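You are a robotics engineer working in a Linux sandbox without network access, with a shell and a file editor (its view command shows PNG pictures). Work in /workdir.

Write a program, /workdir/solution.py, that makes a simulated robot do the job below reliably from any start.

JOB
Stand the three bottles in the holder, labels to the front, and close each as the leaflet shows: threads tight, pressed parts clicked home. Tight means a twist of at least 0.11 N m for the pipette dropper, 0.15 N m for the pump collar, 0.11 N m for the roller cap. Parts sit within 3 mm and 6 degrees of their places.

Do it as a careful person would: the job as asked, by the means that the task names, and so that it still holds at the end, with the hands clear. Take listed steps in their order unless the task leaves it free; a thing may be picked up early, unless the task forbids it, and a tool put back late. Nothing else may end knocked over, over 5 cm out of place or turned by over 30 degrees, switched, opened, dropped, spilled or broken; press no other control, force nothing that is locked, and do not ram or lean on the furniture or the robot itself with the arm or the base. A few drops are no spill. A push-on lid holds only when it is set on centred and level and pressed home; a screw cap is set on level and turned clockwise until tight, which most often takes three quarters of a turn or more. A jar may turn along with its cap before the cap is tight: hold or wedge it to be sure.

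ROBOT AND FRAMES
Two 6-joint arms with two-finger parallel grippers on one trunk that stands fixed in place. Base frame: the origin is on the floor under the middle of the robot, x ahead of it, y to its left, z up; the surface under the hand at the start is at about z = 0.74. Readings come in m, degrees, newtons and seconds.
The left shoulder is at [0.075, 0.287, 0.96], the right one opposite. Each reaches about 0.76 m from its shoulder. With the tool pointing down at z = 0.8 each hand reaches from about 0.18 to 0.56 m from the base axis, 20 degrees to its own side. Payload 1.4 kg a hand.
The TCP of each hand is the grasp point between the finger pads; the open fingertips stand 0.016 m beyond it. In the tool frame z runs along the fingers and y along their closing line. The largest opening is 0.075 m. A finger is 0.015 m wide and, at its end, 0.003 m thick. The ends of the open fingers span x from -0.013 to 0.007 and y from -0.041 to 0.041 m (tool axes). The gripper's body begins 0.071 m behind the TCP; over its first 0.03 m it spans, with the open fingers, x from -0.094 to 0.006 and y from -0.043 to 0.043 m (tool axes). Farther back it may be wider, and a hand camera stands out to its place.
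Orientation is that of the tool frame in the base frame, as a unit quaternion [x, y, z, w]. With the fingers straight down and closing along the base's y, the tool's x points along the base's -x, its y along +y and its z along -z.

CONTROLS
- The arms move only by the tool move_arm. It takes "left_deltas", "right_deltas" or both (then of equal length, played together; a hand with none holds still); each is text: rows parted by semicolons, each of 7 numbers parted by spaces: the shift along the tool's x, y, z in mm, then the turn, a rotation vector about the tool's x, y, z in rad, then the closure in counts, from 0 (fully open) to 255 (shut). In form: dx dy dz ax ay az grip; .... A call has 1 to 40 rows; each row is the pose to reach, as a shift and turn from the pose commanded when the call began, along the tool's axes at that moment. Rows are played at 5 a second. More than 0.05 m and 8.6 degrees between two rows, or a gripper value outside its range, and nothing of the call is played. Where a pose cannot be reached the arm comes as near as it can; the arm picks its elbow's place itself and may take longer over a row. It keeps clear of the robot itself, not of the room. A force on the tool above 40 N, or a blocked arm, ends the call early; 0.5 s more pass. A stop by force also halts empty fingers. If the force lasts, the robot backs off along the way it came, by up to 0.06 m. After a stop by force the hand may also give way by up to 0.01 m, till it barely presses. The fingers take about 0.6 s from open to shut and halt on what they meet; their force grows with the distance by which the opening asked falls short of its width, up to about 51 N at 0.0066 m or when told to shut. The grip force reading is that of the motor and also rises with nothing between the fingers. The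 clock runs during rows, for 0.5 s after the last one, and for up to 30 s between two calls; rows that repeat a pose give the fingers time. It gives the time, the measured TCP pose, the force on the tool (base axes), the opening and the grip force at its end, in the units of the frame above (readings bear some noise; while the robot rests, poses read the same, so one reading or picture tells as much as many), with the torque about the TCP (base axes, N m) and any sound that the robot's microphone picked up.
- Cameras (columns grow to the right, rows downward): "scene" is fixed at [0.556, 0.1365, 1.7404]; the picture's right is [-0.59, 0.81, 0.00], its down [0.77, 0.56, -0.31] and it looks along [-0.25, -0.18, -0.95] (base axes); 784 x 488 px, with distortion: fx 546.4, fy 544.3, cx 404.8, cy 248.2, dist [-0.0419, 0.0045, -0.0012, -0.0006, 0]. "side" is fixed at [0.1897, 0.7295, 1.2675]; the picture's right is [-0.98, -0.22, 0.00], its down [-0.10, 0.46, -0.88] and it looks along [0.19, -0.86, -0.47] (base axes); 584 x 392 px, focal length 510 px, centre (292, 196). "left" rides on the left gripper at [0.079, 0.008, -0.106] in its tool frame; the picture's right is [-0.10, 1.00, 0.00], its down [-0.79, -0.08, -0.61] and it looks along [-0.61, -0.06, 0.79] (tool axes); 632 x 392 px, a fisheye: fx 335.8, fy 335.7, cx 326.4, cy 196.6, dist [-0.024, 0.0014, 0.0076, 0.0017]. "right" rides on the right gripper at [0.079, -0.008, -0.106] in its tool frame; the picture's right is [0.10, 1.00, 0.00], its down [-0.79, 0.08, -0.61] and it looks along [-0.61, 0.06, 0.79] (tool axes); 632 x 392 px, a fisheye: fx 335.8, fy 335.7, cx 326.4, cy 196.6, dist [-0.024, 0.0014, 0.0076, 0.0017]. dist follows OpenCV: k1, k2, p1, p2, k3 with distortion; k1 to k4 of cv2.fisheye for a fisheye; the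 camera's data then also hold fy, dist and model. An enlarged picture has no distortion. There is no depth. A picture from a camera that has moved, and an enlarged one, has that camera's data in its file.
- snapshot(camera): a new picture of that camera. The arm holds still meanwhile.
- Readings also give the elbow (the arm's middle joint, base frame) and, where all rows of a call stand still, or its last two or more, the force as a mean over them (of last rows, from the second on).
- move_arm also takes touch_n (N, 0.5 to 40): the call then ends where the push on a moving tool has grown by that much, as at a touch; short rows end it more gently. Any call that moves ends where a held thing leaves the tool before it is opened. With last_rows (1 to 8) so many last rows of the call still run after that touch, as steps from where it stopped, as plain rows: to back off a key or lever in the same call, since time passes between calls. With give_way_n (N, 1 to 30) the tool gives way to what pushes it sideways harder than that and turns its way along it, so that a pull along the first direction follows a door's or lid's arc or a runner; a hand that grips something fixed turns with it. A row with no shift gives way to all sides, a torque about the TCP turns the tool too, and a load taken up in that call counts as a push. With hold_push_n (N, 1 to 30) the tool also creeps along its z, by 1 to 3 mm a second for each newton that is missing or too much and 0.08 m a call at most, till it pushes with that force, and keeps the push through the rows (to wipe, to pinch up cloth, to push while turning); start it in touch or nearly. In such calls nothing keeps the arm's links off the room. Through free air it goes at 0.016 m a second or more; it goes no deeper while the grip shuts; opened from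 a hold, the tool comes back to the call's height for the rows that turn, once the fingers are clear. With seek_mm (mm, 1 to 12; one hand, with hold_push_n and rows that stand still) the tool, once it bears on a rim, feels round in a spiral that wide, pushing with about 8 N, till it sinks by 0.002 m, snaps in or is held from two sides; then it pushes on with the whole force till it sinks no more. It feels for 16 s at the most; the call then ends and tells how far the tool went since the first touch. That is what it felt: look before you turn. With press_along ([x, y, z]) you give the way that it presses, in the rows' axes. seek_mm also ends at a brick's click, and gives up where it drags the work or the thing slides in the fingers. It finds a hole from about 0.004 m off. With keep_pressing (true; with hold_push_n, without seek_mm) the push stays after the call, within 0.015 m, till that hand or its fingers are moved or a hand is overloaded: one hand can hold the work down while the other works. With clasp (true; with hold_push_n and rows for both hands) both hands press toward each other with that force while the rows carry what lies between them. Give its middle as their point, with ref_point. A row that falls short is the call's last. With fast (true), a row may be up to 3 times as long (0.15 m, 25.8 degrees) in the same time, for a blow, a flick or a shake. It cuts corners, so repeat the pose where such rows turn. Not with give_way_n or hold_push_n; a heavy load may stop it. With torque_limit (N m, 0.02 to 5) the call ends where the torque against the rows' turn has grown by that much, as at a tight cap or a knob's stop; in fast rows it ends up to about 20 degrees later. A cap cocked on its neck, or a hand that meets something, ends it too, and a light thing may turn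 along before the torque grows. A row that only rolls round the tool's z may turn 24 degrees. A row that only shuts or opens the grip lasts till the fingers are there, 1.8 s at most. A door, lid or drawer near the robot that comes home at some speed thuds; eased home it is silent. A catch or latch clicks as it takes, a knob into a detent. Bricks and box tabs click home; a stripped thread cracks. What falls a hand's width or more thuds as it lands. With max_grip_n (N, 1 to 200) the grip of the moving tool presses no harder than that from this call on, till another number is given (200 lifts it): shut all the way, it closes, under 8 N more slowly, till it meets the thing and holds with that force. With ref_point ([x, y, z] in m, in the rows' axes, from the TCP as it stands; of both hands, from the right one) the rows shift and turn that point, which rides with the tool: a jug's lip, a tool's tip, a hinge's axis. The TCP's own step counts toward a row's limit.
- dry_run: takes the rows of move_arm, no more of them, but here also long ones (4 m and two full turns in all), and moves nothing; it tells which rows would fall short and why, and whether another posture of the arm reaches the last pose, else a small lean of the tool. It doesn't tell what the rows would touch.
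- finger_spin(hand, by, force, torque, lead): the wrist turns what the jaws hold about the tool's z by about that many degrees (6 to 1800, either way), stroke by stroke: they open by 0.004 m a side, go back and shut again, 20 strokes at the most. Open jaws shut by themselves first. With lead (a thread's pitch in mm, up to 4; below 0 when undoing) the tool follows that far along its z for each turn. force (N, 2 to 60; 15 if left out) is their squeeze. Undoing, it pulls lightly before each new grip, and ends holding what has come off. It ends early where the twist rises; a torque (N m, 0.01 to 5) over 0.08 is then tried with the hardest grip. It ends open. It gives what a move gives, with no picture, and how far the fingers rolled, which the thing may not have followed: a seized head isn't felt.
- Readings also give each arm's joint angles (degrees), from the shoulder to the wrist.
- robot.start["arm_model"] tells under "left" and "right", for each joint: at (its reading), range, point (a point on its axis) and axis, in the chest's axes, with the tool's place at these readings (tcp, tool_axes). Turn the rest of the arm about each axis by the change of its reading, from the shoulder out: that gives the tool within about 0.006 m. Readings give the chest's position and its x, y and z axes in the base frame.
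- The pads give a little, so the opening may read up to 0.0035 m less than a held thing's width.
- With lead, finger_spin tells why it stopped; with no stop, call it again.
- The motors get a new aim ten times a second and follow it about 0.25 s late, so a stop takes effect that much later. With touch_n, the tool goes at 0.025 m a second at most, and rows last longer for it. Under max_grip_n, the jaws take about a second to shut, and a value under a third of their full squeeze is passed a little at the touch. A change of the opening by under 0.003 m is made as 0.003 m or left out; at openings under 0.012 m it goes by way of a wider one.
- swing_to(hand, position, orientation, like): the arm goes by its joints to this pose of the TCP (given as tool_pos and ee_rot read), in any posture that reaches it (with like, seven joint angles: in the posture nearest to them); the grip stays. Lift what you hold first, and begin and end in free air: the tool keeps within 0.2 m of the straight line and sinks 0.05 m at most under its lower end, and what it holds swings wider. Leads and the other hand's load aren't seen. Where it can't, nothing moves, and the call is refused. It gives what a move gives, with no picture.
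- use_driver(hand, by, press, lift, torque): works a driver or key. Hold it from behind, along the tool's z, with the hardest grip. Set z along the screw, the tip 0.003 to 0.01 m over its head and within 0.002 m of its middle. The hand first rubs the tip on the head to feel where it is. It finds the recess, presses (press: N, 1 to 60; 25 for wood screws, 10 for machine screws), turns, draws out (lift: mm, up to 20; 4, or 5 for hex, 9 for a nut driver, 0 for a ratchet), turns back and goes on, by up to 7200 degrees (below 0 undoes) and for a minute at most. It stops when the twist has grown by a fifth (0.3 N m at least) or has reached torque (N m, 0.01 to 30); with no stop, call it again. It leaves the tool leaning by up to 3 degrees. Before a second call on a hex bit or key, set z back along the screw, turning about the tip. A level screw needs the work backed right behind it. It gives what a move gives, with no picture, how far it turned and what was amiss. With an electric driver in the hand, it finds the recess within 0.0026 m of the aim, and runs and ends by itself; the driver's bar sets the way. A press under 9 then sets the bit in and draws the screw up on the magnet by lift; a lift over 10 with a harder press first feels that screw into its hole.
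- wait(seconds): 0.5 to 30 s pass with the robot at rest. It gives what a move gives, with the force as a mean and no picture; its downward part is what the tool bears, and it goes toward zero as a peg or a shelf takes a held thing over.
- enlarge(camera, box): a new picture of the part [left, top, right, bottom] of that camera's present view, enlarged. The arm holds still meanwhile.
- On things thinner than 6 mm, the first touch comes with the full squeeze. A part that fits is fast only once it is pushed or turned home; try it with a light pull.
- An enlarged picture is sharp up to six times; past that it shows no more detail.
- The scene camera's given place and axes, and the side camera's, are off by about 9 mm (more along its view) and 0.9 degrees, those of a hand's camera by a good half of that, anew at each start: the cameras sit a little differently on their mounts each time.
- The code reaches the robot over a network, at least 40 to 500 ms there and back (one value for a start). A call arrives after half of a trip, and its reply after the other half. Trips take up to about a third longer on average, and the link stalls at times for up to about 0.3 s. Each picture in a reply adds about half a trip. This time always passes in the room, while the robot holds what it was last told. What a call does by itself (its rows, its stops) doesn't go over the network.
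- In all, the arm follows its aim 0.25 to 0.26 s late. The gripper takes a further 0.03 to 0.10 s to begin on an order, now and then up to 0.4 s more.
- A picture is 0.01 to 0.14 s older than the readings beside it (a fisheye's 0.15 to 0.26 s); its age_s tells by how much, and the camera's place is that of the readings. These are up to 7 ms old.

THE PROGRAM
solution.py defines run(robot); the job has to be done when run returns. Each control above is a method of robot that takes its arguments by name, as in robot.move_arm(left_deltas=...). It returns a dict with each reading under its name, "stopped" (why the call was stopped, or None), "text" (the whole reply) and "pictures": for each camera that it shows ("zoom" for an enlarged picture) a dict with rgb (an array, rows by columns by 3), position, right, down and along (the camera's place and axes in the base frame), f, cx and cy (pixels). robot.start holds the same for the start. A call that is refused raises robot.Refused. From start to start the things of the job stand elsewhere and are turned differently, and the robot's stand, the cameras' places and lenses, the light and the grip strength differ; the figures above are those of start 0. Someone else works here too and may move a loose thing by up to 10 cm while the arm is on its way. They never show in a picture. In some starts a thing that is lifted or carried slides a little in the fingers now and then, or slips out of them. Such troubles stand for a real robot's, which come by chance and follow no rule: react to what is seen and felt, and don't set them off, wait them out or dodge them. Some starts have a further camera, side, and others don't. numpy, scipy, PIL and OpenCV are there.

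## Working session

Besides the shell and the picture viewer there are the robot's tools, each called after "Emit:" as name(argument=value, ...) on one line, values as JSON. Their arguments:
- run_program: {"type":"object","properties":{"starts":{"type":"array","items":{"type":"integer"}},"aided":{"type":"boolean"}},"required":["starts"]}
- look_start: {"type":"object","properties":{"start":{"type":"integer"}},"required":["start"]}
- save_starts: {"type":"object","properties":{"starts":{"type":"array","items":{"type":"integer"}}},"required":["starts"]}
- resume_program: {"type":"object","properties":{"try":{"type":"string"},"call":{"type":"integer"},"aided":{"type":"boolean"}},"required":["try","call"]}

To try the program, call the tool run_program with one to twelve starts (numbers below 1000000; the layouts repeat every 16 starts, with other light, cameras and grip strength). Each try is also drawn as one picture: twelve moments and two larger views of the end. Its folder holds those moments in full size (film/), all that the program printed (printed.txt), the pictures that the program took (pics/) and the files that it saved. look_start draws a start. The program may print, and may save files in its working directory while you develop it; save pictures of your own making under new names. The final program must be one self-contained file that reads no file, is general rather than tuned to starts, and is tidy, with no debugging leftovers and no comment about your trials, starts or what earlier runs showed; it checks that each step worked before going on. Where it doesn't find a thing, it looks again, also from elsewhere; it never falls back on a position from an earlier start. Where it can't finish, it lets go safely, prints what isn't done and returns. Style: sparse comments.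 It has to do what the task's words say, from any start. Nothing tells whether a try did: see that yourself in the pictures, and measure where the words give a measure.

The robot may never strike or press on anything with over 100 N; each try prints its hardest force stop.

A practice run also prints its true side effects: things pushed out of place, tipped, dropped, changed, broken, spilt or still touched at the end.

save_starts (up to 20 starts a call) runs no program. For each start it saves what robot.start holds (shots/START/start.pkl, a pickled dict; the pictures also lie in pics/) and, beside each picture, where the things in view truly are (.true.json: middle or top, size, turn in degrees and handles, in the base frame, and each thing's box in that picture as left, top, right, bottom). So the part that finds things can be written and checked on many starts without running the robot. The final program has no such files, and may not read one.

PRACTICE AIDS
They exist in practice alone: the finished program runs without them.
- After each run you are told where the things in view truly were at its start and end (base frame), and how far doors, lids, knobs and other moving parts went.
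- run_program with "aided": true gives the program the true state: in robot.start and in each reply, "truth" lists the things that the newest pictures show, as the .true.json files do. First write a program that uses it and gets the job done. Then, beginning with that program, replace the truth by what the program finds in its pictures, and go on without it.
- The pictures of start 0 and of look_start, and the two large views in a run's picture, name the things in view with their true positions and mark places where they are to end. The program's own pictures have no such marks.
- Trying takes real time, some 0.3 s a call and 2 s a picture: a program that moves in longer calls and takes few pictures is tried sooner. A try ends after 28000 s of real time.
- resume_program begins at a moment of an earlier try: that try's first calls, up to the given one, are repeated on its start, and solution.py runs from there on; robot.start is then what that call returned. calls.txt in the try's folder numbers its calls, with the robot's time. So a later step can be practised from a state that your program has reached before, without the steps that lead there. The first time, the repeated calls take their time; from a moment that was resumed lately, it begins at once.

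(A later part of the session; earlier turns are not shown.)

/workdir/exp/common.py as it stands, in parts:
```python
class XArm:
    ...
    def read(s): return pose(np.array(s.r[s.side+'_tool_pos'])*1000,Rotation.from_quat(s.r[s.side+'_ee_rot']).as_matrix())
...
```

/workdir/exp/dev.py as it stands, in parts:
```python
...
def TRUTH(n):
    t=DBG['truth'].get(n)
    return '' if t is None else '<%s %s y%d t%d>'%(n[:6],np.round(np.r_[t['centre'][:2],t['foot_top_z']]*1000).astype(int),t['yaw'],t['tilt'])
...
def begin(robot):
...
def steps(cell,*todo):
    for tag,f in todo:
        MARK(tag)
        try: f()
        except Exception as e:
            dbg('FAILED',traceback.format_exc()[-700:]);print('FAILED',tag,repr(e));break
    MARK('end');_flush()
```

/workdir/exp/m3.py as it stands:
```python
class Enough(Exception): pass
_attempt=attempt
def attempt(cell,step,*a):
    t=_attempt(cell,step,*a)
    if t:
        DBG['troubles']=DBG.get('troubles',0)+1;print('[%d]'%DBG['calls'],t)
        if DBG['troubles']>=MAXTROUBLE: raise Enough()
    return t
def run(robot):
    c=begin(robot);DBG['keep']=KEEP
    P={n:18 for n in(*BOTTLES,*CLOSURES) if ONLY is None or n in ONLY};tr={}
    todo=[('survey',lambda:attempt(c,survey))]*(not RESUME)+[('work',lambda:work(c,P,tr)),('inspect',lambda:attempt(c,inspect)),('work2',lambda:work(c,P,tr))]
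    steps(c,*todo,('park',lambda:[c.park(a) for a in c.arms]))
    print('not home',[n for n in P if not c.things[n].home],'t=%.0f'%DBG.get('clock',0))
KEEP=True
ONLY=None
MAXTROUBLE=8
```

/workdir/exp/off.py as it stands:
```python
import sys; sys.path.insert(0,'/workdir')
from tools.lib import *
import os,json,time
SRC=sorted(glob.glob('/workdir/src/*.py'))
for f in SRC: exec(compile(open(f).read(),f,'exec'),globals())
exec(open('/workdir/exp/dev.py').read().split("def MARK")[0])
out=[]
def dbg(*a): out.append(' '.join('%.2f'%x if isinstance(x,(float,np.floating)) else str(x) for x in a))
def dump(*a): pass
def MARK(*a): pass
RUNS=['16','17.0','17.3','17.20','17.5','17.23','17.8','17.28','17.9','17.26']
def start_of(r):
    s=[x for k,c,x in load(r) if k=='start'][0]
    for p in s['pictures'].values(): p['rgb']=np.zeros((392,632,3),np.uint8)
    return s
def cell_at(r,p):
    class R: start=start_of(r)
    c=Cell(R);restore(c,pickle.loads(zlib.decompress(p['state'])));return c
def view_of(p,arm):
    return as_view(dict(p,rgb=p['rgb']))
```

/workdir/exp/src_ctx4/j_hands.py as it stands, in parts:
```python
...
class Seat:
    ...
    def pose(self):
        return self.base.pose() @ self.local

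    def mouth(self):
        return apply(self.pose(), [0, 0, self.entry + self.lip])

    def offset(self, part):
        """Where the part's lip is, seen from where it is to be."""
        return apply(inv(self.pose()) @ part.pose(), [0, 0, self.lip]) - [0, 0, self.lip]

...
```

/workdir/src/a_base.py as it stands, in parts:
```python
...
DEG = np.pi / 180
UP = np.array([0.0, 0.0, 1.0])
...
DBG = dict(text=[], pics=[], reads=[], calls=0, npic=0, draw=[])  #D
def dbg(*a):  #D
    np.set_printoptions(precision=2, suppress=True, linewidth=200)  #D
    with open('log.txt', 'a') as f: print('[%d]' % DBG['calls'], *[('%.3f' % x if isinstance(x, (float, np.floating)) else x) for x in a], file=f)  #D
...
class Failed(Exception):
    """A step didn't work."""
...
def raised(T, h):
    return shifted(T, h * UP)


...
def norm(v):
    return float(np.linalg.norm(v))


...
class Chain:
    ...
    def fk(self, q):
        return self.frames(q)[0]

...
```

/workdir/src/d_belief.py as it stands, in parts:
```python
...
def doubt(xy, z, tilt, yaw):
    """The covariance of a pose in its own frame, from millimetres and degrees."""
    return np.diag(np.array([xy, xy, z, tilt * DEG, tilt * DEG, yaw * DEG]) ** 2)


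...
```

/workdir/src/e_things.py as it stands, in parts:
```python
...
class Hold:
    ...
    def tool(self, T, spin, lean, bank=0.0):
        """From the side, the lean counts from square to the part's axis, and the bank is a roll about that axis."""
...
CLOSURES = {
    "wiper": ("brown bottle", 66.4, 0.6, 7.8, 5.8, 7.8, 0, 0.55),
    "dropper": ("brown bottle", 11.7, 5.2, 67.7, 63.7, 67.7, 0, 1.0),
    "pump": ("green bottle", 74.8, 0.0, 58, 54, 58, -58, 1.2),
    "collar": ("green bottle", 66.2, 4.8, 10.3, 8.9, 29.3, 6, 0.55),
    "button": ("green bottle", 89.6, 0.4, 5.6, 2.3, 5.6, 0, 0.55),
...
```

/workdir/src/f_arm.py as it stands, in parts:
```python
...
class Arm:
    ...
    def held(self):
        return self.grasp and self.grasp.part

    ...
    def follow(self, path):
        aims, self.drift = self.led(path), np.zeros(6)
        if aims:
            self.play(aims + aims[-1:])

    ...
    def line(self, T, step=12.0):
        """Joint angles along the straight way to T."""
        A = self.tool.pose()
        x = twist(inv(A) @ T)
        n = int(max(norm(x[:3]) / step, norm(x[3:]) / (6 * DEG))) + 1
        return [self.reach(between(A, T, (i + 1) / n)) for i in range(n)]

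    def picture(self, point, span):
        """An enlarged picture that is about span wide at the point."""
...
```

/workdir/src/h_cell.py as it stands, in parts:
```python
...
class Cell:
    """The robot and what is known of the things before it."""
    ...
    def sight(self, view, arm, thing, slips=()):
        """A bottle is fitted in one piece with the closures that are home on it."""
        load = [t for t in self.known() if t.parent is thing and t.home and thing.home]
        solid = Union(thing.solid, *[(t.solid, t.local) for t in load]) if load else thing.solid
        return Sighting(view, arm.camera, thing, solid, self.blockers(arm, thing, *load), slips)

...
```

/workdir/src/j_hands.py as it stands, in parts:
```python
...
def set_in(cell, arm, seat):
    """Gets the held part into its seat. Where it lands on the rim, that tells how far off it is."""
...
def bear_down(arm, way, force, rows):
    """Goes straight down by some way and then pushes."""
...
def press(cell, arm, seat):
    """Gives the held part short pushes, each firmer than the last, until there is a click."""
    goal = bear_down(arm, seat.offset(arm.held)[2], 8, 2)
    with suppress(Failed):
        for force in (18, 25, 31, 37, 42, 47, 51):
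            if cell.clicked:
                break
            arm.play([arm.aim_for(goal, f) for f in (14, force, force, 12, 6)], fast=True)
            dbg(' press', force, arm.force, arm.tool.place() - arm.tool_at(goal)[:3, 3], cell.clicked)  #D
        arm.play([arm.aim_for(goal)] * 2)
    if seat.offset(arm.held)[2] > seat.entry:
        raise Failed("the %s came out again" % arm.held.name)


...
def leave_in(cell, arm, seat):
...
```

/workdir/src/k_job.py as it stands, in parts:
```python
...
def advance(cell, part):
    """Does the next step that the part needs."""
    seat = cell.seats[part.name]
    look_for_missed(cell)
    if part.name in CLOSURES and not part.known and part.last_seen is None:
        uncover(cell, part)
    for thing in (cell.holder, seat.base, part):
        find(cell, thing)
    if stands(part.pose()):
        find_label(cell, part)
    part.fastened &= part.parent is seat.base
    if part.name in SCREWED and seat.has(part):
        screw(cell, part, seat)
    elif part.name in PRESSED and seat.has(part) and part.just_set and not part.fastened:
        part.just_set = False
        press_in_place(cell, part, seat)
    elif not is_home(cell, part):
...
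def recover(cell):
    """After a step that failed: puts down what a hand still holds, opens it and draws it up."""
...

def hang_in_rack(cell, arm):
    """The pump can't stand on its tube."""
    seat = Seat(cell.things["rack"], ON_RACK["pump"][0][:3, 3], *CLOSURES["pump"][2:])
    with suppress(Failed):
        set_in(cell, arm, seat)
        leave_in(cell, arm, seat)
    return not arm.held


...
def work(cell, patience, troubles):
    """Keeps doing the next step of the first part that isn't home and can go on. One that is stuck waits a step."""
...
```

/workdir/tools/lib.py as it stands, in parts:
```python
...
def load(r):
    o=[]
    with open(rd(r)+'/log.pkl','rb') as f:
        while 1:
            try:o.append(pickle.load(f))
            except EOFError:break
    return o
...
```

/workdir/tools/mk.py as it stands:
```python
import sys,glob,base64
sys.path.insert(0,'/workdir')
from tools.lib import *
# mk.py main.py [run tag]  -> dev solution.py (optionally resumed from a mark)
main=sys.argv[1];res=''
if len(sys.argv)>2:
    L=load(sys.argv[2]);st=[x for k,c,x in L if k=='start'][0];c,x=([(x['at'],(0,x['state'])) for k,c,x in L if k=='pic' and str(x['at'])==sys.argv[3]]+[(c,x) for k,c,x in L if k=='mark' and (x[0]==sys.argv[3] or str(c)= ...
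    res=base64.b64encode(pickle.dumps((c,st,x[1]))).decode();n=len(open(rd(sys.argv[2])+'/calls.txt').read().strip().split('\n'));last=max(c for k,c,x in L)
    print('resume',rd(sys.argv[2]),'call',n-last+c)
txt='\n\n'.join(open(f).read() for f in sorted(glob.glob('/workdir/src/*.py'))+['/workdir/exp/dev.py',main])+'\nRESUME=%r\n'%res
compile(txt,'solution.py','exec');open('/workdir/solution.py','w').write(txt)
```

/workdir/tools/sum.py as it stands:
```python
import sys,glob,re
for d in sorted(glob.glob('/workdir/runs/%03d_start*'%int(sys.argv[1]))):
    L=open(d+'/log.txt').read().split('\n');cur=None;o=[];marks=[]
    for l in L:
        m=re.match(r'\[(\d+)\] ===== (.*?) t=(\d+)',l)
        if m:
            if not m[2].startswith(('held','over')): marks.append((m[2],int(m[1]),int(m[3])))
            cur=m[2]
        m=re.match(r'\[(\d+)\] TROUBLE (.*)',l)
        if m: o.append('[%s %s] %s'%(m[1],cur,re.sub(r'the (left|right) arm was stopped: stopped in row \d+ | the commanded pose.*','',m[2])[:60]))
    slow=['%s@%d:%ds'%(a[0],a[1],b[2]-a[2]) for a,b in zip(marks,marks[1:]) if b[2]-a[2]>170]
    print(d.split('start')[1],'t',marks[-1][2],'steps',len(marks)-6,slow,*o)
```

Emit:
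run_program(starts=[145,148,149,150,151,152,153,154,155,156,157,158], aided=true)

```text
start 145: the program ran to its end; ended at 1078 s after 472 calls; force stops 0; side effects: none; picture: runs/054_start145/film.png
truly, at the start (base frame, m): capping holder middle [0.476, -0.091, 0.758], turned 113.0 degrees; dropper show bottle middle [0.489, 0.099, 0.781], turned -116.0 degrees; spray show bottle middle [0.463, 0.206, 0.781], turned -116.0 degrees; roller show bottle middle [0.53, 0.173, 0.781], turned -116.0 degrees; spray pump middle [0.492, -0.356, 0.789], turned -90.0 degrees; neck wiper middle [0.425, -0.27, 0.75], turned -90.0 degrees; pipette dropper middle [0.39, -0.47, 0.752], turned 108.0 degrees; pump collar middle [0.425, -0.37, 0.751], turned -90.0 degrees; spray button middle [0.352, -0.32, 0.751], turned -90.0 degrees; spray cover middle [0.403, 0.235, 0.767], turned -116.0 degrees; roller ball middle [0.425, -0.32, 0.755], turned -90.0 degrees; roller cap middle [0.386, 0.15, 0.759], turned -116.0 degrees; show bottle tray middle [0.449, 0.166, 0.745], turned -116.0 degrees; closure tray middle [0.42, -0.32, 0.774], turned -90.0 degrees
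truly, at the end (base frame, m): capping holder middle [0.476, -0.091, 0.758], turned 113.0 degrees; dropper show bottle middle [0.497, -0.151, 0.791], turned 110.0 degrees; spray show bottle middle [0.473, -0.092, 0.791], turned 113.0 degrees; roller show bottle middle [0.448, -0.033, 0.791], turned 110.0 degrees; spray pump middle [0.473, -0.092, 0.809], turned -52.0 degrees; neck wiper middle [0.497, -0.151, 0.827], turned -79.0 degrees; pipette dropper middle [0.497, -0.151, 0.815], turned 20.0 degrees; pump collar middle [0.473, -0.092, 0.827], turned -63.0 degrees; spray button middle [0.473, -0.092, 0.85], turned -55.0 degrees; spray cover middle [0.473, -0.092, 0.84], turned -154.0 degrees; roller ball middle [0.448, -0.033, 0.831], turned -60.0 degrees; roller cap middle [0.448, -0.033, 0.832], turned -136.0 degrees
not home [] t=1078

start 148: the program ran to its end; ended at 1067 s after 572 calls; force stops 0; side effects: none; picture: runs/054_start148/film.png
truly, at the start (base frame, m): capping holder middle [0.544, -0.163, 0.758], turned -22.0 degrees; dropper show bottle middle [0.587, 0.021, 0.781], turned -126.0 degrees; spray show bottle middle [0.579, 0.13, 0.781], turned -126.0 degrees; roller show bottle middle [0.64, 0.086, 0.781], turned -126.0 degrees; spray pump middle [0.602, -0.401, 0.789], turned -85.0 degrees; neck wiper middle [0.528, -0.322, 0.75], turned -85.0 degrees; pipette dropper middle [0.487, -0.451, 0.757], turned 82.0 degrees; pump collar middle [0.537, -0.421, 0.751], turned -85.0 degrees; spray button middle [0.46, -0.378, 0.751], turned -85.0 degrees; spray cover middle [0.525, 0.169, 0.767], turned -126.0 degrees; roller ball middle [0.532, -0.371, 0.755], turned -85.0 degrees; roller cap middle [0.494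, 0.088, 0.759], turned -126.0 degrees; closure tray middle [0.527, -0.372, 0.774], turned -85.0 degrees
truly, at the end (base frame, m): capping holder middle [0.544, -0.163, 0.758], turned -22.0 degrees; dropper show bottle middle [0.486, -0.135, 0.791], turned -24.0 degrees; spray show bottle middle [0.545, -0.159, 0.791], turned -22.0 degrees; roller show bottle middle [0.605, -0.183, 0.791], turned -24.0 degrees; spray pump middle [0.545, -0.16, 0.809], turned -76.0 degrees; neck wiper middle [0.486, -0.135, 0.827], turned -61.0 degrees; pipette dropper middle [0.486, -0.135, 0.815], turned 6.0 degrees; pump collar middle [0.545, -0.159, 0.827], turned -115.0 degrees; spray button middle [0.545, -0.16, 0.85], turned -58.0 degrees; spray cover middle [0.545, -0.159, 0.84], turned -161.0 degrees; roller ball middle [0.605, -0.183, 0.831], turned -72.0 degrees; roller cap middle [0.605, -0.183, 0.832], turned -163.0 degrees
not home [] t=1067

start 149: the program ran to its end; ended at 1056 s after 545 calls; force stops 0; side effects: none; picture: runs/054_start149/film.png
truly, at the start (base frame, m): capping holder middle [0.441, -0.154, 0.758], turned 21.0 degrees; dropper show bottle middle [0.527, 0.104, 0.781], turned -76.0 degrees; spray show bottle middle [0.439, 0.169, 0.781], turned -76.0 degrees; roller show bottle middle [0.512, 0.187, 0.781], turned -76.0 degrees; spray pump middle [0.492, -0.384, 0.789], turned -88.0 degrees; neck wiper middle [0.422, -0.3, 0.75], turned -88.0 degrees; pipette dropper middle [0.337, -0.38, 0.756], turned 74.0 degrees; pump collar middle [0.426, -0.4, 0.751], turned -88.0 degrees; spray button middle [0.351, -0.353, 0.751], turned -88.0 degrees; spray cover middle [0.374, 0.153, 0.767], turned -76.0 degrees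; roller ball middle [0.424, -0.35, 0.755], turned -88.0 degrees; roller cap middle [0.415, 0.077, 0.759], turned -76.0 degrees; show bottle tray middle [0.454, 0.13, 0.745], turned -76.0 degrees; closure tray middle [0.419, -0.35, 0.774], turned -88.0 degrees; show bottle leaflet middle [0.729, -0.144, 0.873], turned -87.0 degrees; face cloth middle [0.596, 0.366, 0.758], its own corners [[0.694, 0.454, 0.756], [0.505, 0.455, 0.747], [0.496, 0.303, 0.747], [0.694, 0.276, 0.751]], 39% lying open
truly, at the end (base frame, m): capping holder middle [0.441, -0.154, 0.758], turned 21.0 degrees; dropper show bottle middle [0.38, -0.173, 0.791], turned 19.0 degrees; spray show bottle middle [0.439, -0.15, 0.791], turned 21.0 degrees; roller show bottle middle [0.499, -0.127, 0.791], turned 19.0 degrees; spray pump middle [0.439, -0.15, 0.809], turned -46.0 degrees; neck wiper middle [0.38, -0.173, 0.827], turned -69.0 degrees; pipette dropper middle [0.38, -0.173, 0.815], turned -47.0 degrees; pump collar middle [0.439, -0.15, 0.827], turned -82.0 degrees; spray button middle [0.439, -0.15, 0.85], turned -57.0 degrees; spray cover middle [0.439, -0.15, 0.84], turned -116.0 degrees; roller ball middle [0.499, -0.127, 0.831], turned -79.0 degrees; roller cap middle [0.499, -0.127, 0.832], turned -108.0 degrees
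[54] the right arm was stopped: the fingers are empty
not home [] t=1056

start 150: the program ran to its end; ended at 933 s after 503 calls; force stops 0; side effects: none; picture: runs/054_start150/film.png
truly, at the start (base frame, m): capping holder middle [0.426, -0.129, 0.758], turned -63.0 degrees; dropper show bottle middle [0.52, 0.117, 0.781], turned -79.0 degrees; spray show bottle middle [0.435, 0.186, 0.781], turned -79.0 degrees; roller show bottle middle [0.509, 0.201, 0.781], turned -79.0 degrees; spray pump middle [0.492, -0.406, 0.789], turned -90.0 degrees; neck wiper middle [0.425, -0.32, 0.751], turned -91.0 degrees; pipette dropper middle [0.379, -0.333, 0.756], turned -56.0 degrees; pump collar middle [0.425, -0.42, 0.751], turned -90.0 degrees; spray button middle [0.352, -0.37, 0.751], turned -90.0 degrees; spray cover middle [0.369, 0.173, 0.767], turned -79.0 degrees; roller ball middle [0.425, -0.37, 0.755], turned -90.0 degrees; roller cap middle [0.407, 0.095, 0.759], turned -79.0 degrees; show bottle tray middle [0.448, 0.146, 0.745], turned -79.0 degrees; closure tray middle [0.42, -0.37, 0.774], turned -90.0 degrees; face cloth middle [0.596, 0.366, 0.758], its own corners [[0.694, 0.454, 0.756], [0.505, 0.455, 0.747], [0.496, 0.303, 0.747], [0.694, 0.276, 0.751]], 39% lying open; face cloth tray middle [0.595, 0.365, 0.76], turned -90.0 degrees
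truly, at the end (base frame, m): capping holder middle [0.426, -0.129, 0.758], turned -63.0 degrees; dropper show bottle middle [0.401, -0.07, 0.791], turned -65.0 degrees; spray show bottle middle [0.429, -0.127, 0.791], turned -63.0 degrees; roller show bottle middle [0.459, -0.184, 0.791], turned -65.0 degrees; spray pump middle [0.429, -0.127, 0.809], turned -33.0 degrees; neck wiper middle [0.401, -0.07, 0.827], turned -75.0 degrees; pipette dropper middle [0.401, -0.07, 0.815], turned -86.0 degrees; pump collar middle [0.429, -0.127, 0.827], turned -60.0 degrees; spray button middle [0.429, -0.127, 0.85], turned -52.0 degrees; spray cover middle [0.429, -0.127, 0.84], turned -113.0 degrees; roller ball middle [0.459, -0.184, 0.831], turned -73.0 degrees; roller cap middle [0.459, -0.184, 0.832], turned -112.0 degrees
not home [] t=933

start 151: the program ran to its end; ended at 963 s after 505 calls; force stops 0; side effects: none; picture: runs/054_start151/film.png
truly, at the start (base frame, m): capping holder middle [0.461, -0.114, 0.758], turned -36.0 degrees; dropper show bottle middle [0.533, 0.044, 0.781], turned -92.0 degrees; spray show bottle middle [0.466, 0.13, 0.781], turned -92.0 degrees; roller show bottle middle [0.541, 0.127, 0.781], turned -92.0 degrees; spray pump middle [0.485, -0.381, 0.789], turned -91.0 degrees; neck wiper middle [0.42, -0.293, 0.75], turned -91.0 degrees; pipette dropper middle [0.345, -0.366, 0.756], turned 34.0 degrees; pump collar middle [0.418, -0.393, 0.751], turned -91.0 degrees; spray button middle [0.35, -0.34, 0.752], turned -91.0 degrees; spray cover middle [0.399, 0.132, 0.767], turned -92.0 degrees; roller ball middle [0.419, -0.343, 0.755], turned -91.0 degrees; roller cap middle [0.418, 0.047, 0.759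], turned -92.0 degrees; closure tray middle [0.414, -0.343, 0.774], turned -91.0 degrees; show bottle tray middle [0.47, 0.088, 0.745], turned -92.0 degrees; face cloth middle [0.596, 0.366, 0.758], its own corners [[0.694, 0.454, 0.756], [0.505, 0.455, 0.747], [0.496, 0.303, 0.747], [0.694, 0.276, 0.751]], 39% lying open; face cloth tray middle [0.595, 0.365, 0.76], turned -90.0 degrees
truly, at the end (base frame, m): capping holder middle [0.461, -0.114, 0.758], turned -36.0 degrees; dropper show bottle middle [0.411, -0.074, 0.791], turned -38.0 degrees; spray show bottle middle [0.463, -0.111, 0.791], turned -35.0 degrees; roller show bottle middle [0.516, -0.148, 0.791], turned -38.0 degrees; spray pump middle [0.462, -0.111, 0.809], turned -55.0 degrees; neck wiper middle [0.411, -0.074, 0.827], turned -52.0 degrees; pipette dropper middle [0.411, -0.074, 0.815], turned -48.0 degrees; pump collar middle [0.463, -0.111, 0.827], turned -56.0 degrees; spray button middle [0.462, -0.111, 0.85], turned -47.0 degrees; spray cover middle [0.463, -0.111, 0.84], turned -111.0 degrees; roller ball middle [0.516, -0.148, 0.831], turned -71.0 degrees; roller cap middle [0.516, -0.148, 0.832], turned -131.0 degrees
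not home [] t=963

start 152: the program ran to its end; ended at 947 s after 467 calls; force stops 0; side effects: none; picture: runs/054_start152/film.png
truly, at the start (base frame, m): capping holder middle [0.392, 0.003, 0.758], turned -97.0 degrees; dropper show bottle middle [0.485, 0.188, 0.781], turned -105.0 degrees; spray show bottle middle [0.438, 0.287, 0.781], turned -105.0 degrees; roller show bottle middle [0.511, 0.268, 0.781], turned -105.0 degrees; spray pump middle [0.481, -0.295, 0.789], turned -91.0 degrees; neck wiper middle [0.415, -0.208, 0.75], turned -91.0 degrees; pipette dropper middle [0.483, -0.184, 0.764], turned 162.0 degrees; pump collar middle [0.414, -0.308, 0.751], turned -91.0 degrees; spray button middle [0.342, -0.257, 0.751], turned -91.0 degrees; spray cover middle [0.373, 0.304, 0.767], turned -105.0 degrees; roller ball middle [0.415, -0.258, 0.755], turned -91.0 degrees; roller cap middle [0.373, 0.217, 0.759], turned -105.0 degrees; show bottle tray middle [0.432, 0.245, 0.745], turned -105.0 degrees; closure tray middle [0.41, -0.258, 0.774], turned -91.0 degrees; face cloth middle [0.596, 0.466, 0.758], its own corners [[0.694, 0.554, 0.756], [0.505, 0.555, 0.747], [0.496, 0.403, 0.747], [0.694, 0.376, 0.751]], 39% lying open; face cloth tray middle [0.595, 0.465, 0.76], turned -90.0 degrees
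truly, at the end (base frame, m): capping holder middle [0.392, 0.003, 0.758], turned -97.0 degrees; dropper show bottle middle [0.403, 0.066, 0.791], turned -99.0 degrees; spray show bottle middle [0.395, 0.003, 0.791], turned -97.0 degrees; roller show bottle middle [0.388, -0.061, 0.791], turned -99.0 degrees; spray pump middle [0.395, 0.004, 0.809], turned -45.0 degrees; neck wiper middle [0.403, 0.066, 0.827], turned -61.0 degrees; pipette dropper middle [0.403, 0.066, 0.815], turned -177.0 degrees; pump collar middle [0.395, 0.003, 0.827], turned -36.0 degrees; spray button middle [0.395, 0.004, 0.85], turned -60.0 degrees; spray cover middle [0.395, 0.003, 0.84], turned -144.0 degrees; roller ball middle [0.388, -0.061, 0.831], turned -52.0 degrees; roller cap middle [0.388, -0.061, 0.832], turned -134.0 degrees
[306] the button isn't where it should be
not home [] t=946

start 153: the program ran to its end; ended at 930 s after 501 calls; force stops 0; side effects: none; picture: runs/054_start153/film.png
truly, at the start (base frame, m): capping holder middle [0.469, -0.193, 0.758], turned 124.0 degrees; dropper show bottle middle [0.517, 0.06, 0.781], turned -88.0 degrees; spray show bottle middle [0.444, 0.142, 0.781], turned -88.0 degrees; roller show bottle middle [0.519, 0.144, 0.781], turned -88.0 degrees; spray pump middle [0.486, -0.453, 0.789], turned -93.0 degrees; neck wiper middle [0.423, -0.363, 0.75], turned -93.0 degrees; pipette dropper middle [0.358, -0.434, 0.756], turned -3.0 degrees; pump collar middle [0.418, -0.463, 0.751], turned -93.0 degrees; spray button middle [0.348, -0.409, 0.751], turned -93.0 degrees; spray cover middle [0.377, 0.139, 0.767], turned -88.0 degrees; roller ball middle [0.421, -0.413, 0.755], turned -93.0 degrees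; roller cap middle [0.402, 0.056, 0.759], turned -88.0 degrees; closure tray middle [0.416, -0.413, 0.774], turned -93.0 degrees; face cloth middle [0.596, 0.316, 0.758], its own corners [[0.694, 0.404, 0.756], [0.505, 0.405, 0.747], [0.496, 0.253, 0.747], [0.694, 0.226, 0.751]], 39% lying open; face cloth tray middle [0.595, 0.315, 0.76], turned -90.0 degrees; show bottle tray middle [0.45, 0.1, 0.745], turned -88.0 degrees
truly, at the end (base frame, m): capping holder middle [0.469, -0.193, 0.758], turned 124.0 degrees; dropper show bottle middle [0.501, -0.249, 0.791], turned 121.0 degrees; spray show bottle middle [0.465, -0.195, 0.791], turned 124.0 degrees; roller show bottle middle [0.43, -0.142, 0.791], turned 121.0 degrees; spray pump middle [0.465, -0.196, 0.809], turned -66.0 degrees; neck wiper middle [0.501, -0.249, 0.827], turned -90.0 degrees; pipette dropper middle [0.501, -0.249, 0.815], turned 23.0 degrees; pump collar middle [0.465, -0.195, 0.827], turned -77.0 degrees; spray button middle [0.465, -0.196, 0.85], turned -59.0 degrees; spray cover middle [0.465, -0.195, 0.84], turned -135.0 degrees; roller ball middle [0.43, -0.142, 0.831], turned -71.0 degrees; roller cap middle [0.43, -0.142, 0.832], turned -116.0 degrees
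not home [] t=930

start 154: the program ran to its end; ended at 1041 s after 488 calls; force stops 0; side effects: none; picture: runs/054_start154/film.png
truly, at the start (base frame, m): capping holder middle [0.478, -0.116, 0.758], turned -64.0 degrees; dropper show bottle middle [0.557, 0.09, 0.781], turned -100.0 degrees; spray show bottle middle [0.503, 0.184, 0.781], turned -100.0 degrees; roller show bottle middle [0.577, 0.172, 0.781], turned -100.0 degrees; spray pump middle [0.545, -0.405, 0.789], turned -88.0 degrees; neck wiper middle [0.475, -0.322, 0.75], turned -88.0 degrees; pipette dropper middle [0.414, -0.499, 0.753], turned -96.0 degrees; pump collar middle [0.479, -0.422, 0.751], turned -88.0 degrees; spray button middle [0.404, -0.375, 0.751], turned -88.0 degrees; spray cover middle [0.437, 0.196, 0.767], turned -100.0 degrees; roller ball middle [0.477, -0.372, 0.755], turned -88.0 degrees; roller cap middle [0.444, 0.109, 0.759], turned -100.0 degrees; closure tray middle [0.472, -0.372, 0.774], turned -88.0 degrees; face cloth middle [0.646, 0.366, 0.758], its own corners [[0.744, 0.454, 0.756], [0.555, 0.455, 0.747], [0.546, 0.303, 0.747], [0.744, 0.276, 0.751]], 39% lying open; show bottle tray middle [0.501, 0.142, 0.745], turned -100.0 degrees; face cloth tray middle [0.645, 0.365, 0.76], turned -90.0 degrees
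truly, at the end (base frame, m): capping holder middle [0.478, -0.116, 0.758], turned -64.0 degrees; dropper show bottle middle [0.454, -0.057, 0.791], turned -67.0 degrees; spray show bottle middle [0.482, -0.115, 0.791], turned -64.0 degrees; roller show bottle middle [0.51, -0.172, 0.791], turned -67.0 degrees; spray pump middle [0.481, -0.115, 0.809], turned -54.0 degrees; neck wiper middle [0.454, -0.057, 0.827], turned -55.0 degrees; pipette dropper middle [0.454, -0.057, 0.815], turned -83.0 degrees; pump collar middle [0.482, -0.115, 0.827], turned -80.0 degrees; spray button middle [0.481, -0.115, 0.85], turned -51.0 degrees; spray cover middle [0.482, -0.115, 0.84], turned -125.0 degrees; roller ball middle [0.51, -0.172, 0.831], turned -74.0 degrees; roller cap middle [0.51, -0.172, 0.832], turned -126.0 degrees
not home [] t=1041

start 155: the program ran to its end; ended at 1180 s after 607 calls; force stops 0; side effects: none; picture: runs/054_start155/film.png
truly, at the start (base frame, m): capping holder middle [0.586, -0.122, 0.758], turned -85.0 degrees; dropper show bottle middle [0.584, 0.105, 0.781], turned -88.0 degrees; spray show bottle middle [0.511, 0.187, 0.781], turned -88.0 degrees; roller show bottle middle [0.586, 0.189, 0.781], turned -88.0 degrees; spray pump middle [0.603, -0.382, 0.789], turned -81.0 degrees; neck wiper middle [0.523, -0.307, 0.75], turned -81.0 degrees; pipette dropper middle [0.461, -0.321, 0.757], turned 155.0 degrees; pump collar middle [0.539, -0.406, 0.751], turned -81.0 degrees; spray button middle [0.459, -0.368, 0.751], turned -81.0 degrees; spray cover middle [0.444, 0.184, 0.767], turned -88.0 degrees; roller ball middle [0.531, -0.357, 0.755], turned -81.0 degrees; roller cap middle [0.469, 0.101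, 0.759], turned -88.0 degrees; closure tray middle [0.526, -0.357, 0.774], turned -81.0 degrees; show bottle tray middle [0.518, 0.145, 0.745], turned -88.0 degrees
truly, at the end (base frame, m): capping holder middle [0.586, -0.122, 0.758], turned -85.0 degrees; dropper show bottle middle [0.584, -0.058, 0.791], turned -87.0 degrees; spray show bottle middle [0.589, -0.122, 0.791], turned -85.0 degrees; roller show bottle middle [0.596, -0.186, 0.791], turned -87.0 degrees; spray pump middle [0.589, -0.122, 0.809], turned -60.0 degrees; neck wiper middle [0.584, -0.058, 0.827], turned -46.0 degrees; pipette dropper middle [0.584, -0.058, 0.815], turned 69.0 degrees; pump collar middle [0.589, -0.122, 0.827], turned -67.0 degrees; spray button middle [0.589, -0.122, 0.85], turned -55.0 degrees; spray cover middle [0.589, -0.122, 0.84], turned -114.0 degrees; roller ball middle [0.596, -0.186, 0.831], turned -48.0 degrees; roller cap middle [0.596, -0.186, 0.832], turned -124.0 degrees
not home [] t=1179

start 156: the program ran to its end; ended at 1206 s after 616 calls; force stops 0; side effects: none; picture: runs/054_start156/film.png
truly, at the start (base frame, m): capping holder middle [0.499, 0.06, 0.758], turned -11.0 degrees; dropper show bottle middle [0.604, 0.236, 0.781], turned -88.0 degrees; spray show bottle middle [0.53, 0.317, 0.781], turned -88.0 degrees; roller show bottle middle [0.605, 0.32, 0.781], turned -88.0 degrees; spray pump middle [0.582, -0.255, 0.789], turned -100.0 degrees; neck wiper middle [0.531, -0.158, 0.75], turned -100.0 degrees; pipette dropper middle [0.524, -0.269, 0.761], turned 15.0 degrees; pump collar middle [0.513, -0.257, 0.751], turned -100.0 degrees; spray button middle [0.45, -0.195, 0.751], turned -100.0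 degrees; spray cover middle [0.463, 0.314, 0.767], turned -88.0 degrees; roller ball middle [0.522, -0.208, 0.755], turned -100.0 degrees; roller cap middle [0.489, 0.231, 0.759], turned -88.0 degrees; show bottle tray middle [0.537, 0.275, 0.745], turned -88.0 degrees; closure tray middle [0.517, -0.207, 0.774], turned -100.0 degrees
truly, at the end (base frame, m): capping holder middle [0.499, 0.06, 0.758], turned -11.0 degrees; dropper show bottle middle [0.437, 0.076, 0.791], turned -14.0 degrees; spray show bottle middle [0.484, -0.24, 0.761], turned -122.0 degrees; roller show bottle middle [0.562, 0.052, 0.791], turned -11.0 degrees; spray pump middle [0.5, -0.249, 0.761], turned -122.0 degrees; neck wiper middle [0.437, 0.076, 0.827], turned -54.0 degrees; pipette dropper middle [0.437, 0.076, 0.815], turned 167.0 degrees; pump collar middle [0.515, -0.259, 0.761], turned -122.0 degrees; spray button middle [0.534, -0.271, 0.761], turned -122.0 degrees; spray cover middle [0.463, 0.314, 0.767], turned -88.0 degrees; roller ball middle [0.522, -0.208, 0.755], turned -100.0 degrees; roller cap middle [0.489, 0.231, 0.759], turned -88.0 degrees; closure tray middle [0.517, -0.207, 0.774], turned -100.0 degrees
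[413] the button came out again
[450] the button isn't where it should be
[477] the button isn't where it should be
[485] the button isn't where it should be
[507] the right arm was stopped: stopped in row 8 (right hand): the held thing left the tool; the commanded pose is now the measured one
[524] the button isn't where it should be
[589] the button isn't where it should be
[616] the button isn't where it should be
FAILED work Enough()
not home ['button', 'cover', 'ball', 'cap'] t=1205

start 157: the program ran to its end; ended at 925 s after 449 calls; force stops 0; side effects: none; picture: runs/054_start157/film.png
truly, at the start (base frame, m): capping holder middle [0.417, -0.061, 0.758], turned -34.0 degrees; dropper show bottle middle [0.506, 0.154, 0.781], turned -90.0 degrees; spray show bottle middle [0.437, 0.238, 0.781], turned -90.0 degrees; roller show bottle middle [0.512, 0.238, 0.781], turned -90.0 degrees; spray pump middle [0.494, -0.302, 0.789], turned -86.0 degrees; neck wiper middle [0.421, -0.221, 0.75], turned -86.0 degrees; pipette dropper middle [0.345, -0.335, 0.756], turned -32.0 degrees; pump collar middle [0.428, -0.321, 0.751], turned -86.0 degrees; spray button middle [0.352, -0.276, 0.751], turned -86.0 degrees; spray cover middle [0.37, 0.239, 0.767], turned -90.0 degrees; roller ball middle [0.424, -0.271, 0.755], turned -86.0 degrees; roller cap middle [0.391, 0.154, 0.759], turned -90.0 degrees; closure tray middle [0.419, -0.272, 0.774], turned -86.0 degrees; show bottle tray middle [0.441, 0.196, 0.745], turned -90.0 degrees; face cloth middle [0.596, 0.466, 0.758], its own corners [[0.694, 0.554, 0.756], [0.505, 0.555, 0.747], [0.496, 0.403, 0.747], [0.694, 0.376, 0.751]], 39% lying open; face cloth tray middle [0.595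, 0.465, 0.76], turned -90.0 degrees
truly, at the end (base frame, m): capping holder middle [0.417, -0.061, 0.758], turned -34.0 degrees; dropper show bottle middle [0.366, -0.022, 0.791], turned -36.0 degrees; spray show bottle middle [0.419, -0.058, 0.791], turned -34.0 degrees; roller show bottle middle [0.473, -0.094, 0.791], turned -36.0 degrees; spray pump middle [0.419, -0.058, 0.809], turned -49.0 degrees; neck wiper middle [0.366, -0.022, 0.827], turned -63.0 degrees; pipette dropper middle [0.366, -0.022, 0.815], turned 29.0 degrees; pump collar middle [0.419, -0.058, 0.827], turned -38.0 degrees; spray button middle [0.419, -0.058, 0.85], turned -50.0 degrees; spray cover middle [0.419, -0.058, 0.84], turned -127.0 degrees; roller ball middle [0.473, -0.094, 0.831], turned -63.0 degrees; roller cap middle [0.473, -0.094, 0.832], turned -118.0 degrees
not home [] t=925

start 158: the program ran to its end; ended at 1302 s after 601 calls; force stops 0; side effects: none; picture: runs/054_start158/film.png
truly, at the start (base frame, m): capping holder middle [0.522, -0.071, 0.758], turned 150.0 degrees; dropper show bottle middle [0.582, 0.172, 0.781], turned -78.0 degrees; spray show bottle middle [0.496, 0.239, 0.781], turned -78.0 degrees; roller show bottle middle [0.569, 0.255, 0.781], turned -78.0 degrees; spray pump middle [0.542, -0.306, 0.789], turned -90.0 degrees; neck wiper middle [0.475, -0.22, 0.75], turned -90.0 degrees; pipette dropper middle [0.484, -0.446, 0.753], turned 116.0 degrees; pump collar middle [0.475, -0.32, 0.751], turned -90.0 degrees; spray button middle [0.402, -0.27, 0.751], turned -90.0 degrees; spray cover middle [0.43, 0.224, 0.767], turned -78.0 degrees; roller ball middle [0.475, -0.27, 0.755], turned -90.0 degrees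; roller cap middle [0.47, 0.147, 0.759], turned -78.0 degrees; closure tray middle [0.47, -0.27, 0.774], turned -90.0 degrees; show bottle tray middle [0.509, 0.199, 0.745], turned -78.0 degrees; face cloth middle [0.646, 0.466, 0.758], its own corners [[0.744, 0.554, 0.756], [0.555, 0.555, 0.747], [0.546, 0.403, 0.747], [0.744, 0.376, 0.751]], 39% lying open; face cloth tray middle [0.645, 0.465, 0.76], turned -90.0 degrees
truly, at the end (base frame, m): capping holder middle [0.522, -0.071, 0.758], turned 150.0 degrees; dropper show bottle middle [0.576, -0.106, 0.791], turned 148.0 degrees; spray show bottle middle [0.519, -0.074, 0.791], turned 150.0 degrees; roller show bottle middle [0.465, -0.043, 0.791], turned 148.0 degrees; spray pump middle [0.519, -0.075, 0.809], turned -74.0 degrees; neck wiper middle [0.576, -0.106, 0.827], turned -83.0 degrees; pipette dropper middle [0.576, -0.106, 0.815], turned -155.0 degrees; pump collar middle [0.519, -0.074, 0.827], turned -53.0 degrees; spray button middle [0.519, -0.075, 0.85], turned -70.0 degrees; spray cover middle [0.519, -0.074, 0.84], turned -99.0 degrees; roller ball middle [0.465, -0.043, 0.831], turned -52.0 degrees; roller cap middle [0.465, -0.043, 0.832], turned -99.0 degrees
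not home [] t=1302
```

```bash
cd /workdir && python3 tools/sum.py 54 | cut -c1-220; awk '/===== held button/{f=1} f' runs/054_start156/log.txt | grep -v "holder\|settle" | head -70 | cut -c1-230
```

```text
145 t 1078 steps 14 []
148 t 1067 steps 18 []
149 t 1056 steps 16 [] [48 held brown bottle] the right arm was stopped: the fingers are empty
150 t 933 steps 16 []
151 t 963 steps 15 []
152 t 946 steps 15 [] [300 button] the button isn't where it should be
153 t 930 steps 15 []
154 t 1041 steps 15 []
155 t 1179 steps 16 []
156 t 1205 steps 15 [] [389 over button] the button came out again [433 button] the button isn't where it should be [464 button] the button isn't where it should be [479 button] the button isn't where it should be [502 h
157 t 925 steps 14 []
158 t 1302 steps 17 []
[370] ===== held button t=799 real 1024
[370]  turn 40.000 cost 0.574 rise 0.000
[372]  pic 133 f 1779
[372]   fit button  sup 0.71 weak 0.44 n 277 surprise 0.1 [-0.03 -0.01  0.01 -0.01  0.06  0.  ] size -0.3%
[373]  pic 134 f 516
[373]   fit green bottle SLIP sup 0.68 weak 0.60 n 306 surprise 1.2 [ 0.85 -0.54 -0.29 -0.05 -0.03 -1.65] size 0.2%
[373] ===== over button t=803 real 1032
[373]  turn 40.000 cost 0.555 rise 0.000
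[376]  pic 135 f 1392
[376]   fit green bottle  sup 0.66 weak 0.51 n 494 surprise 1.0 [ 2.07 -0.13  0.45 -0.17 -0.35  0.17] size 0.2%
[376]   fit button  sup 0.79 weak 0.68 n 217 surprise 0.3 [ 0.03 -0.   -0.04  0.02  0.01 -0.  ] size -0.3%
[376]  line up [-1.84  0.77] aim [0. 0.] gap 9.539 tilt [ 0.86 -1.02 -0.32] <button [499  66 857 871] y-73 t1> <green  [499  64 754 828] y-13 t0>
[378]  pic 136 f 1392
[378]   fit green bottle  sup 0.68 weak 0.54 n 481 surprise 0.7 [-0.4  -0.1   0.06 -0.1   0.04  0.07] size 0.2%
[378]   fit button  sup 0.78 weak 0.67 n 217 surprise 0.2 [ 0.02 -0.   -0.02  0.01 -0.   -0.  ] size -0.3%
[378]  line up [-0.9  -0.18] aim [0. 0.] gap 11.568 tilt [ 0.54 -1.25 -0.54] <button [500  65 859 874] y-74 t1> <green  [499  64 754 828] y-13 t0>
[380]  pic 137 f 1380
[380]   fit green bottle  sup 0.69 weak 0.53 n 472 surprise 0.5 [-0.19  0.12  0.1  -0.02 -0.    0.06] size 0.2%
[380]   fit button  sup 0.78 weak 0.68 n 214 surprise 0.2 [ 0.    0.02  0.02 -0.    0.   -0.  ] size -0.3%
[380]  line up [0.49 0.6 ] aim [0. 0.] gap 12.628 tilt [ 0.59 -1.66 -0.66] <button [501  66 860 875] y-74 t2> <green  [499  64 754 828] y-13 t0>
[381]  swung in [0.15 0.63 3.73] entry 5.600 [-3.  -2.   3.5] lag [ 0.02  1.94 -0.2   0.04 -0.1   0.02]
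[382]  rubbed [0.03 0.27 0.76]
[383]  pic 138 f 1372
[383]   fit green bottle  sup 0.68 weak 0.57 n 442 surprise 1.2 [ 0.1  -0.36 -0.79 -0.14  0.02  0.08] size 0.2%
[383]   fit button  sup 0.74 weak 0.49 n 213 surprise 0.6 [-0.   -0.03  0.02 -0.04  0.07  0.  ] size -0.3%
[383]  seen [-0.08  0.43  1.54] <button [499  64 844 858] y-74 t1> <green  [500  64 754 828] y-13 t0>
[384]  down [-0.1   0.52  1.64] [5.3 4.5 5.2] <button [500  65 844 858] y-74 t1> <green  [500  64 754 828] y-13 t0>
[386]  press 18 [3.  1.8 6.2] [-0.44 -0.71  0.8 ] False
[387]  press 25 [-1.9  0.2  6.5] [-0.16 -1.31  0.31] False
[388]   TEXT ['heard: snap']
[388]  press 31 [3.2 3.7 5.5] [-0.2 -1.2 -0.7] True
[389] TROUBLE the button came out again
[395]  pic 139 f 1779
[395]   NOT SEEN button  sup 0.30 weak 0.02 n 260 surprise 2.8 [ 0.58  0.1   1.16  0.49 -2.51 -0.01] size -0.3%
[396]   TEXT ['stopped in row 14 (right hand): the arm was blocked; the commanded pose is now the measured one']
[402]  pic 140 f 1779
[402]   NOT SEEN button  sup 0.18 weak 0.02 n 257 surprise 1.9 [ 0.83  0.06  0.97  0.46 -1.73  0.02] size -0.3%
[404]  put down 12.995 [-2.2 -0.9  9.9] <button [ 473 -163  757  776] y-70 t96>
[407]  pic 141 f 1414
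[407]   NOT SEEN button  sup 0.29 weak 0.08 n 317 surprise 3.4 [-4.85  3.53 -4.41  0.85 -1.22  0.04] size -0.3%
[413] ===== button t=871 real 1141
[414] LOOK right [ 473.79 -164.33  740.  ] ['button']
[415]  pic 142 f 534
[415]   fit rack  sup 0.90 weak 0.73 n 177 surprise 1.3 [ 0.9  -0.7  -0.27 -0.    0.    0.16] size 0.3%
[415]   NOT SEEN white tray
[415]   fit grey tray SLIP sup 0.89 weak 0.21 n 196 surprise 0.3 [-0.16 -1.79  0.14 -0.17 -0.11  0.03] size -2.9%
[415]   fit ball  sup 0.66 weak 0.54 n 63 surprise 3.0 [-5.37 -0.32 -0.19 -0.13  0.38 -0.36] size -0.6%
[415]  guesses (0, 90, 108, 72, 126, 54, 28) [('button', 0.55, [480.0, -159.0], 90), ('button', 0.51, [479.0, -158.0], 90)]
[416]   STILL MOVING [-2.04  0.02  1.33]
[418]  pic 143 f 1825
[418]  rivals [('button', 0.42, 90), ('button', 0.58, 90)]
[418]   fit button  sup 0.73 weak 0.38 n 144 surprise 1.9 [ 0.51  0.34  0.3   7.55 12.69 -0.02] size -0.3%
[418]  GLIMPSED button [ 480.63 -158.36  749.45] [ 0.95  0.21 -0.22] <button [ 474 -156  743  766] y-60 t103>
[419] LOOK right [ 480.63 -158.36  740.  ] ['button']
[420]  pic 144 f 536
[420]   fit rack  sup 0.89 weak 0.57 n 202 surprise 1.3 [-0.42 -0.42  0.28  0.04 -0.07  0.16] size 0.3%
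[420]   NOT SEEN white tray  sup 0.00 weak 0.00 n 0 surprise 4.3 [-0.47 -1.96  1.78 -0.    0.   -0.  ] size 0.4%
[420]   fit grey tray  sup 0.87 weak 0.64 n 189 surprise 3.3 [-0.67  1.23  0.6  -0.01  0.17 -0.38] size -2.9%
[420]   fit ball SLIP sup 0.68 weak 0.54 n 66 surprise 0.4 [-2.34  0.48 -1.37  0.68 -0.47  0.01] size -0.5%
[420]  guesses (0, 90, 108, 72, 126, 54, 28) [('button', 0.62, [478.0, -157.0], 90), ('button', 0.54, [478.0, -156.0], 90), ('button', 0.47, [479.0, -159.0], 90)]
[421]  pic 145 f 1830
[421]  rivals [('button', 0.64, 90), ('button', 0.29, 90), ('button', 0.43, 90)]
[421]   fit button  sup 0.72 weak 0.44 n 147 surprise 3.1 [  1.9   -2.44  -0.3  -10.81  12.75  -0.05] size -0.3%
[421]  FOUND button [ 477.81 -157.84  748.5 ] [ 0.96  0.18 -0.22] <button [ 474 -156  743  766] y-60 t103>
[421] PLAN direct button inf here 0.741 there 1.148
[421] PLAN button 11.758 right h 9 lean 15 spin 0 bank 0 via (array([ 467.57, -167.99,  743.8 ]), 40)
[423]  pic 146 f 1325
[423]   fit button  sup 0.63 weak 0.22 n 236 surprise 2.1 [-3.86  1.   -3.08 -1.21  0.42  0.11] size -0.4%
[423]  hover [ 2.64 -3.11 -7.53] opening 39.000 play 9.057
[423]  close in [ 2.72  3.76 18.48] 18.592 seen
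```

```bash
cd /workdir && cat > /tmp/t.py <<'EOF'
exec(open('/workdir/exp/off.py').read())
L=load('54.156');c=Cell(type('R',(),dict(start=start_of('54.156'))))
for k,n,x in L:
    if k=='move' and 381<n<397:
        a=c.arms[x[0]=='right'];print(n,x[0],'aims z',[round(float(a.chain.fk(q)[2,3]),1) for q in x[1][:8]],'end',a.chain.fk(x[2])[:3,3],'q',x[2]/DEG,'aim',x[1][-1]/DEG,x[3],x[5],x[7])
EOF
python3 /tmp/t.py; sed -n 383,397p runs/054_start156/calls.txt; grep -h "came out" runs/0[345]*/log.txt | wc -l; grep -l "came out" runs/0[345]*/log.txt
```

```text
382 right aims z [846.7, 852.9, 847.7, 849.2, 851.8, 846.5, 852.7, 847.3] end [495.6   67.58 868.61] q [ 40.53  55.52 -39.49 -45.6   -1.     1.11] aim [ 40.56  56.95 -38.62 -45.08  -0.96   1.07] [5.  4.9 5.2] 13.299999999999999 None
384 right aims z [850.7, 850.7] end [495.59  67.67 868.7 ] q [ 40.54  55.52 -39.5  -45.6   -1.     1.11] aim [ 40.53  56.7  -38.62 -44.21  -0.87   0.97] [5.3 4.5 5.2] 13.299999999999999 None
385 right aims z [826.2, 826.2] end [494.28  68.16 867.68] q [ 40.63  55.57 -39.44 -45.52  -0.92   1.01] aim [ 40.53  58.47 -37.46 -42.25  -0.79   0.94] [3.4 3.  7.7] 13.299999999999999 None
386 right aims z [796.6, 778.7, 778.7, 806.1, 836.7] end [495.09  66.89 868.  ] q [ 40.49  54.99 -38.31 -46.41  -0.91   1.1 ] aim [ 40.53  57.69 -37.94 -43.17  -0.82   0.95] [3.  1.8 6.2] 13.299999999999999 None
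387 right aims z [796.6, 750.7, 750.7, 806.1, 836.7] end [495.37  66.28 867.52] q [ 40.41  54.75 -37.7  -46.92  -0.88   1.12] aim [ 40.53  57.69 -37.94 -43.17  -0.82   0.95] [-1.9  0.2  6.5] 13.299999999999999 None
388 right aims z [796.6, 730.4, 730.4, 806.1, 836.7] end [495.35  66.42 866.48] q [ 40.43  55.38 -38.77 -46.06  -0.91   1.1 ] aim [ 40.53  57.69 -37.94 -43.17  -0.82   0.95] [3.2 3.7 5.5] 13.299999999999999 None
389 right aims z [870.3, 870.3] end [495.64  67.22 872.9 ] q [ 40.51  55.22 -39.85 -45.05  -1.01   1.1 ] aim [ 40.53  55.32 -39.36 -45.93  -0.93   0.99] [-11.   -8.4  -2.4] 13.299999999999999 None
392 left aims z [1214.3, 1214.3, 1214.3] end [ 486.36  571.88 1210.7 ] q [ 32.65  -1.26   8.59 -98.    -0.31   0.29] aim [ 32.64  -1.42   8.33 -98.01  -0.24   0.32] [1.4 0.6 0.8] 52.0 None
394 right aims z [881.9, 897.3, 921.7, 925.1, 927.3, 928.2, 927.6, 925.6] end [ 506.25 -197.78  838.97] q [ 12.29  23.87  28.84 -96.47   3.9    8.5 ] aim [ 12.1   27.56  31.92 -87.88   3.28   8.87] [ 2.6  0.6 10.5] 13.299999999999999 None
396 right aims z [798.3, 817.8, 812.5, 807.3, 802.0, 796.7, 791.5, 786.2] end [ 518.96 -192.9   832.61] q [  12.58   26.31   29.36 -102.81    3.69    8.1 ] aim [ 12.8   30.6   32.83 -89.74   2.12   7.69] [-0.4 -0.1  1.5] 13.299999999999999 stopped in row 14 (right hand): the arm was blocked; the commanded pose is now the measured one
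383 824.3 s enlarge
384 825.7 s move_arm
385 826.8 s move_arm
386 828.7 s move_arm
387 830.4 s move_arm
388 832.0 s move_arm
389 833.1 s move_arm
390 834.3 s wait
391 835.2 s swing_to
392 836.6 s move_arm
393 837.7 s swing_to
394 842.0 s move_arm
395 842.1 s enlarge
396 846.9 s move_arm
397 848.1 s wait
1
runs/054_start156/log.txt
```

```bash
cd /workdir && python3 - <<'EOF'
import sys; sys.path.insert(0,'/workdir')
from tools.ed import *
sub('src/j_hands.py','''    if seat.offset(arm.held)[2] > seat.entry:
        raise Failed("the %s came out again" % arm.held.name)
''','''    dbg(' pressed', seat.offset(arm.held))  #D
    if seat.offset(arm.held)[2] > seat.entry - 1:
        bear_down(arm, seat.offset(arm.held)[2] - 1, 2, 2)
    if seat.offset(arm.held)[2] > seat.entry and not cell.clicked:
        raise Failed("the %s came out again" % arm.held.name)
''')
sub('src/k_job.py','''            seat = cell.seats[part.name]
            if norm(seat.offset(part)[:2]) < 4 and seat.offset(part)[2] < max(seat.caught, seat.entry - 2):
                leave_in(cell, arm, seat)
            elif''','''            seat = cell.seats[part.name]
            if norm(seat.offset(part)[:2]) < 4 and seat.offset(part)[2] < max(seat.caught, seat.entry - 2):
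                leave_in(cell, arm, seat)
            elif part.name in CLOSURES and drags_bottle(cell, arm, seat):
                bear_down(arm, seat.offset(part)[2], 3, 3)
                leave_in(cell, arm, seat)
            elif''')
sub('src/k_job.py','''def hang_in_rack(''','''def drags_bottle(cell, arm, seat):
    """Lifts a closure that is at its bottle's mouth a little, and tells whether the bottle hangs on it."""
    part, bottle = arm.held, seat.base
    if norm(seat.offset(part)[:2]) > 7 or seat.offset(part)[2] > seat.entry + 18:
        return False
    arm.follow(arm.line(raised(arm.tool.pose(), max(1, seat.entry + 10 - seat.offset(part)[2])), 6))
    view, standing, off, supports = arm.picture(seat.mouth(), 170), bottle.local, seat.offset(part), []
    for shift in (np.zeros(3), off, off - seat.caught * UP):
        bottle.local = standing @ pose(shift)
        supports.append(cell.sight(view, arm, bottle, [(bottle, doubt(1, 1.5, 2, 2))]).support)
    bottle.local = standing
    dbg(' drags?', off, np.array(supports), TRUTH(bottle.name))  #D
    return max(supports[1:]) > supports[0] + 0.1


def hang_in_rack(''')
EOF
cat > exp/hang.py <<'EOF'
exec(open('/workdir/exp/m3.py').read()) if False else None
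def run(robot):
    c=begin(robot);DBG['keep']=True
    arm=[a for a in c.arms if a.held][0];part=arm.held;seat=c.seats[part.name]
    def a():
        set_in(c,arm,seat)
        bear_down(arm,0,0,1);arm.follow(arm.line(raised(arm.tool.pose(),6),6))
        print('loose',drags_bottle(c,arm,seat))
        set_in(c,arm,seat);press(c,arm,seat)
        arm.follow(arm.line(raised(arm.tool.pose(),7),6));print(seat.offset(part))
        recover(c);print(part.fastened,part.parent.name,seat.offset(part))
    steps(c,('a',a),('rest',lambda:work(c,{n:18 for n in ('button','cover')},{})))
EOF
python3 tools/mk.py exp/hang.py 54.156 "held button"
```

```text
resume /workdir/runs/054_start156 call 501
```

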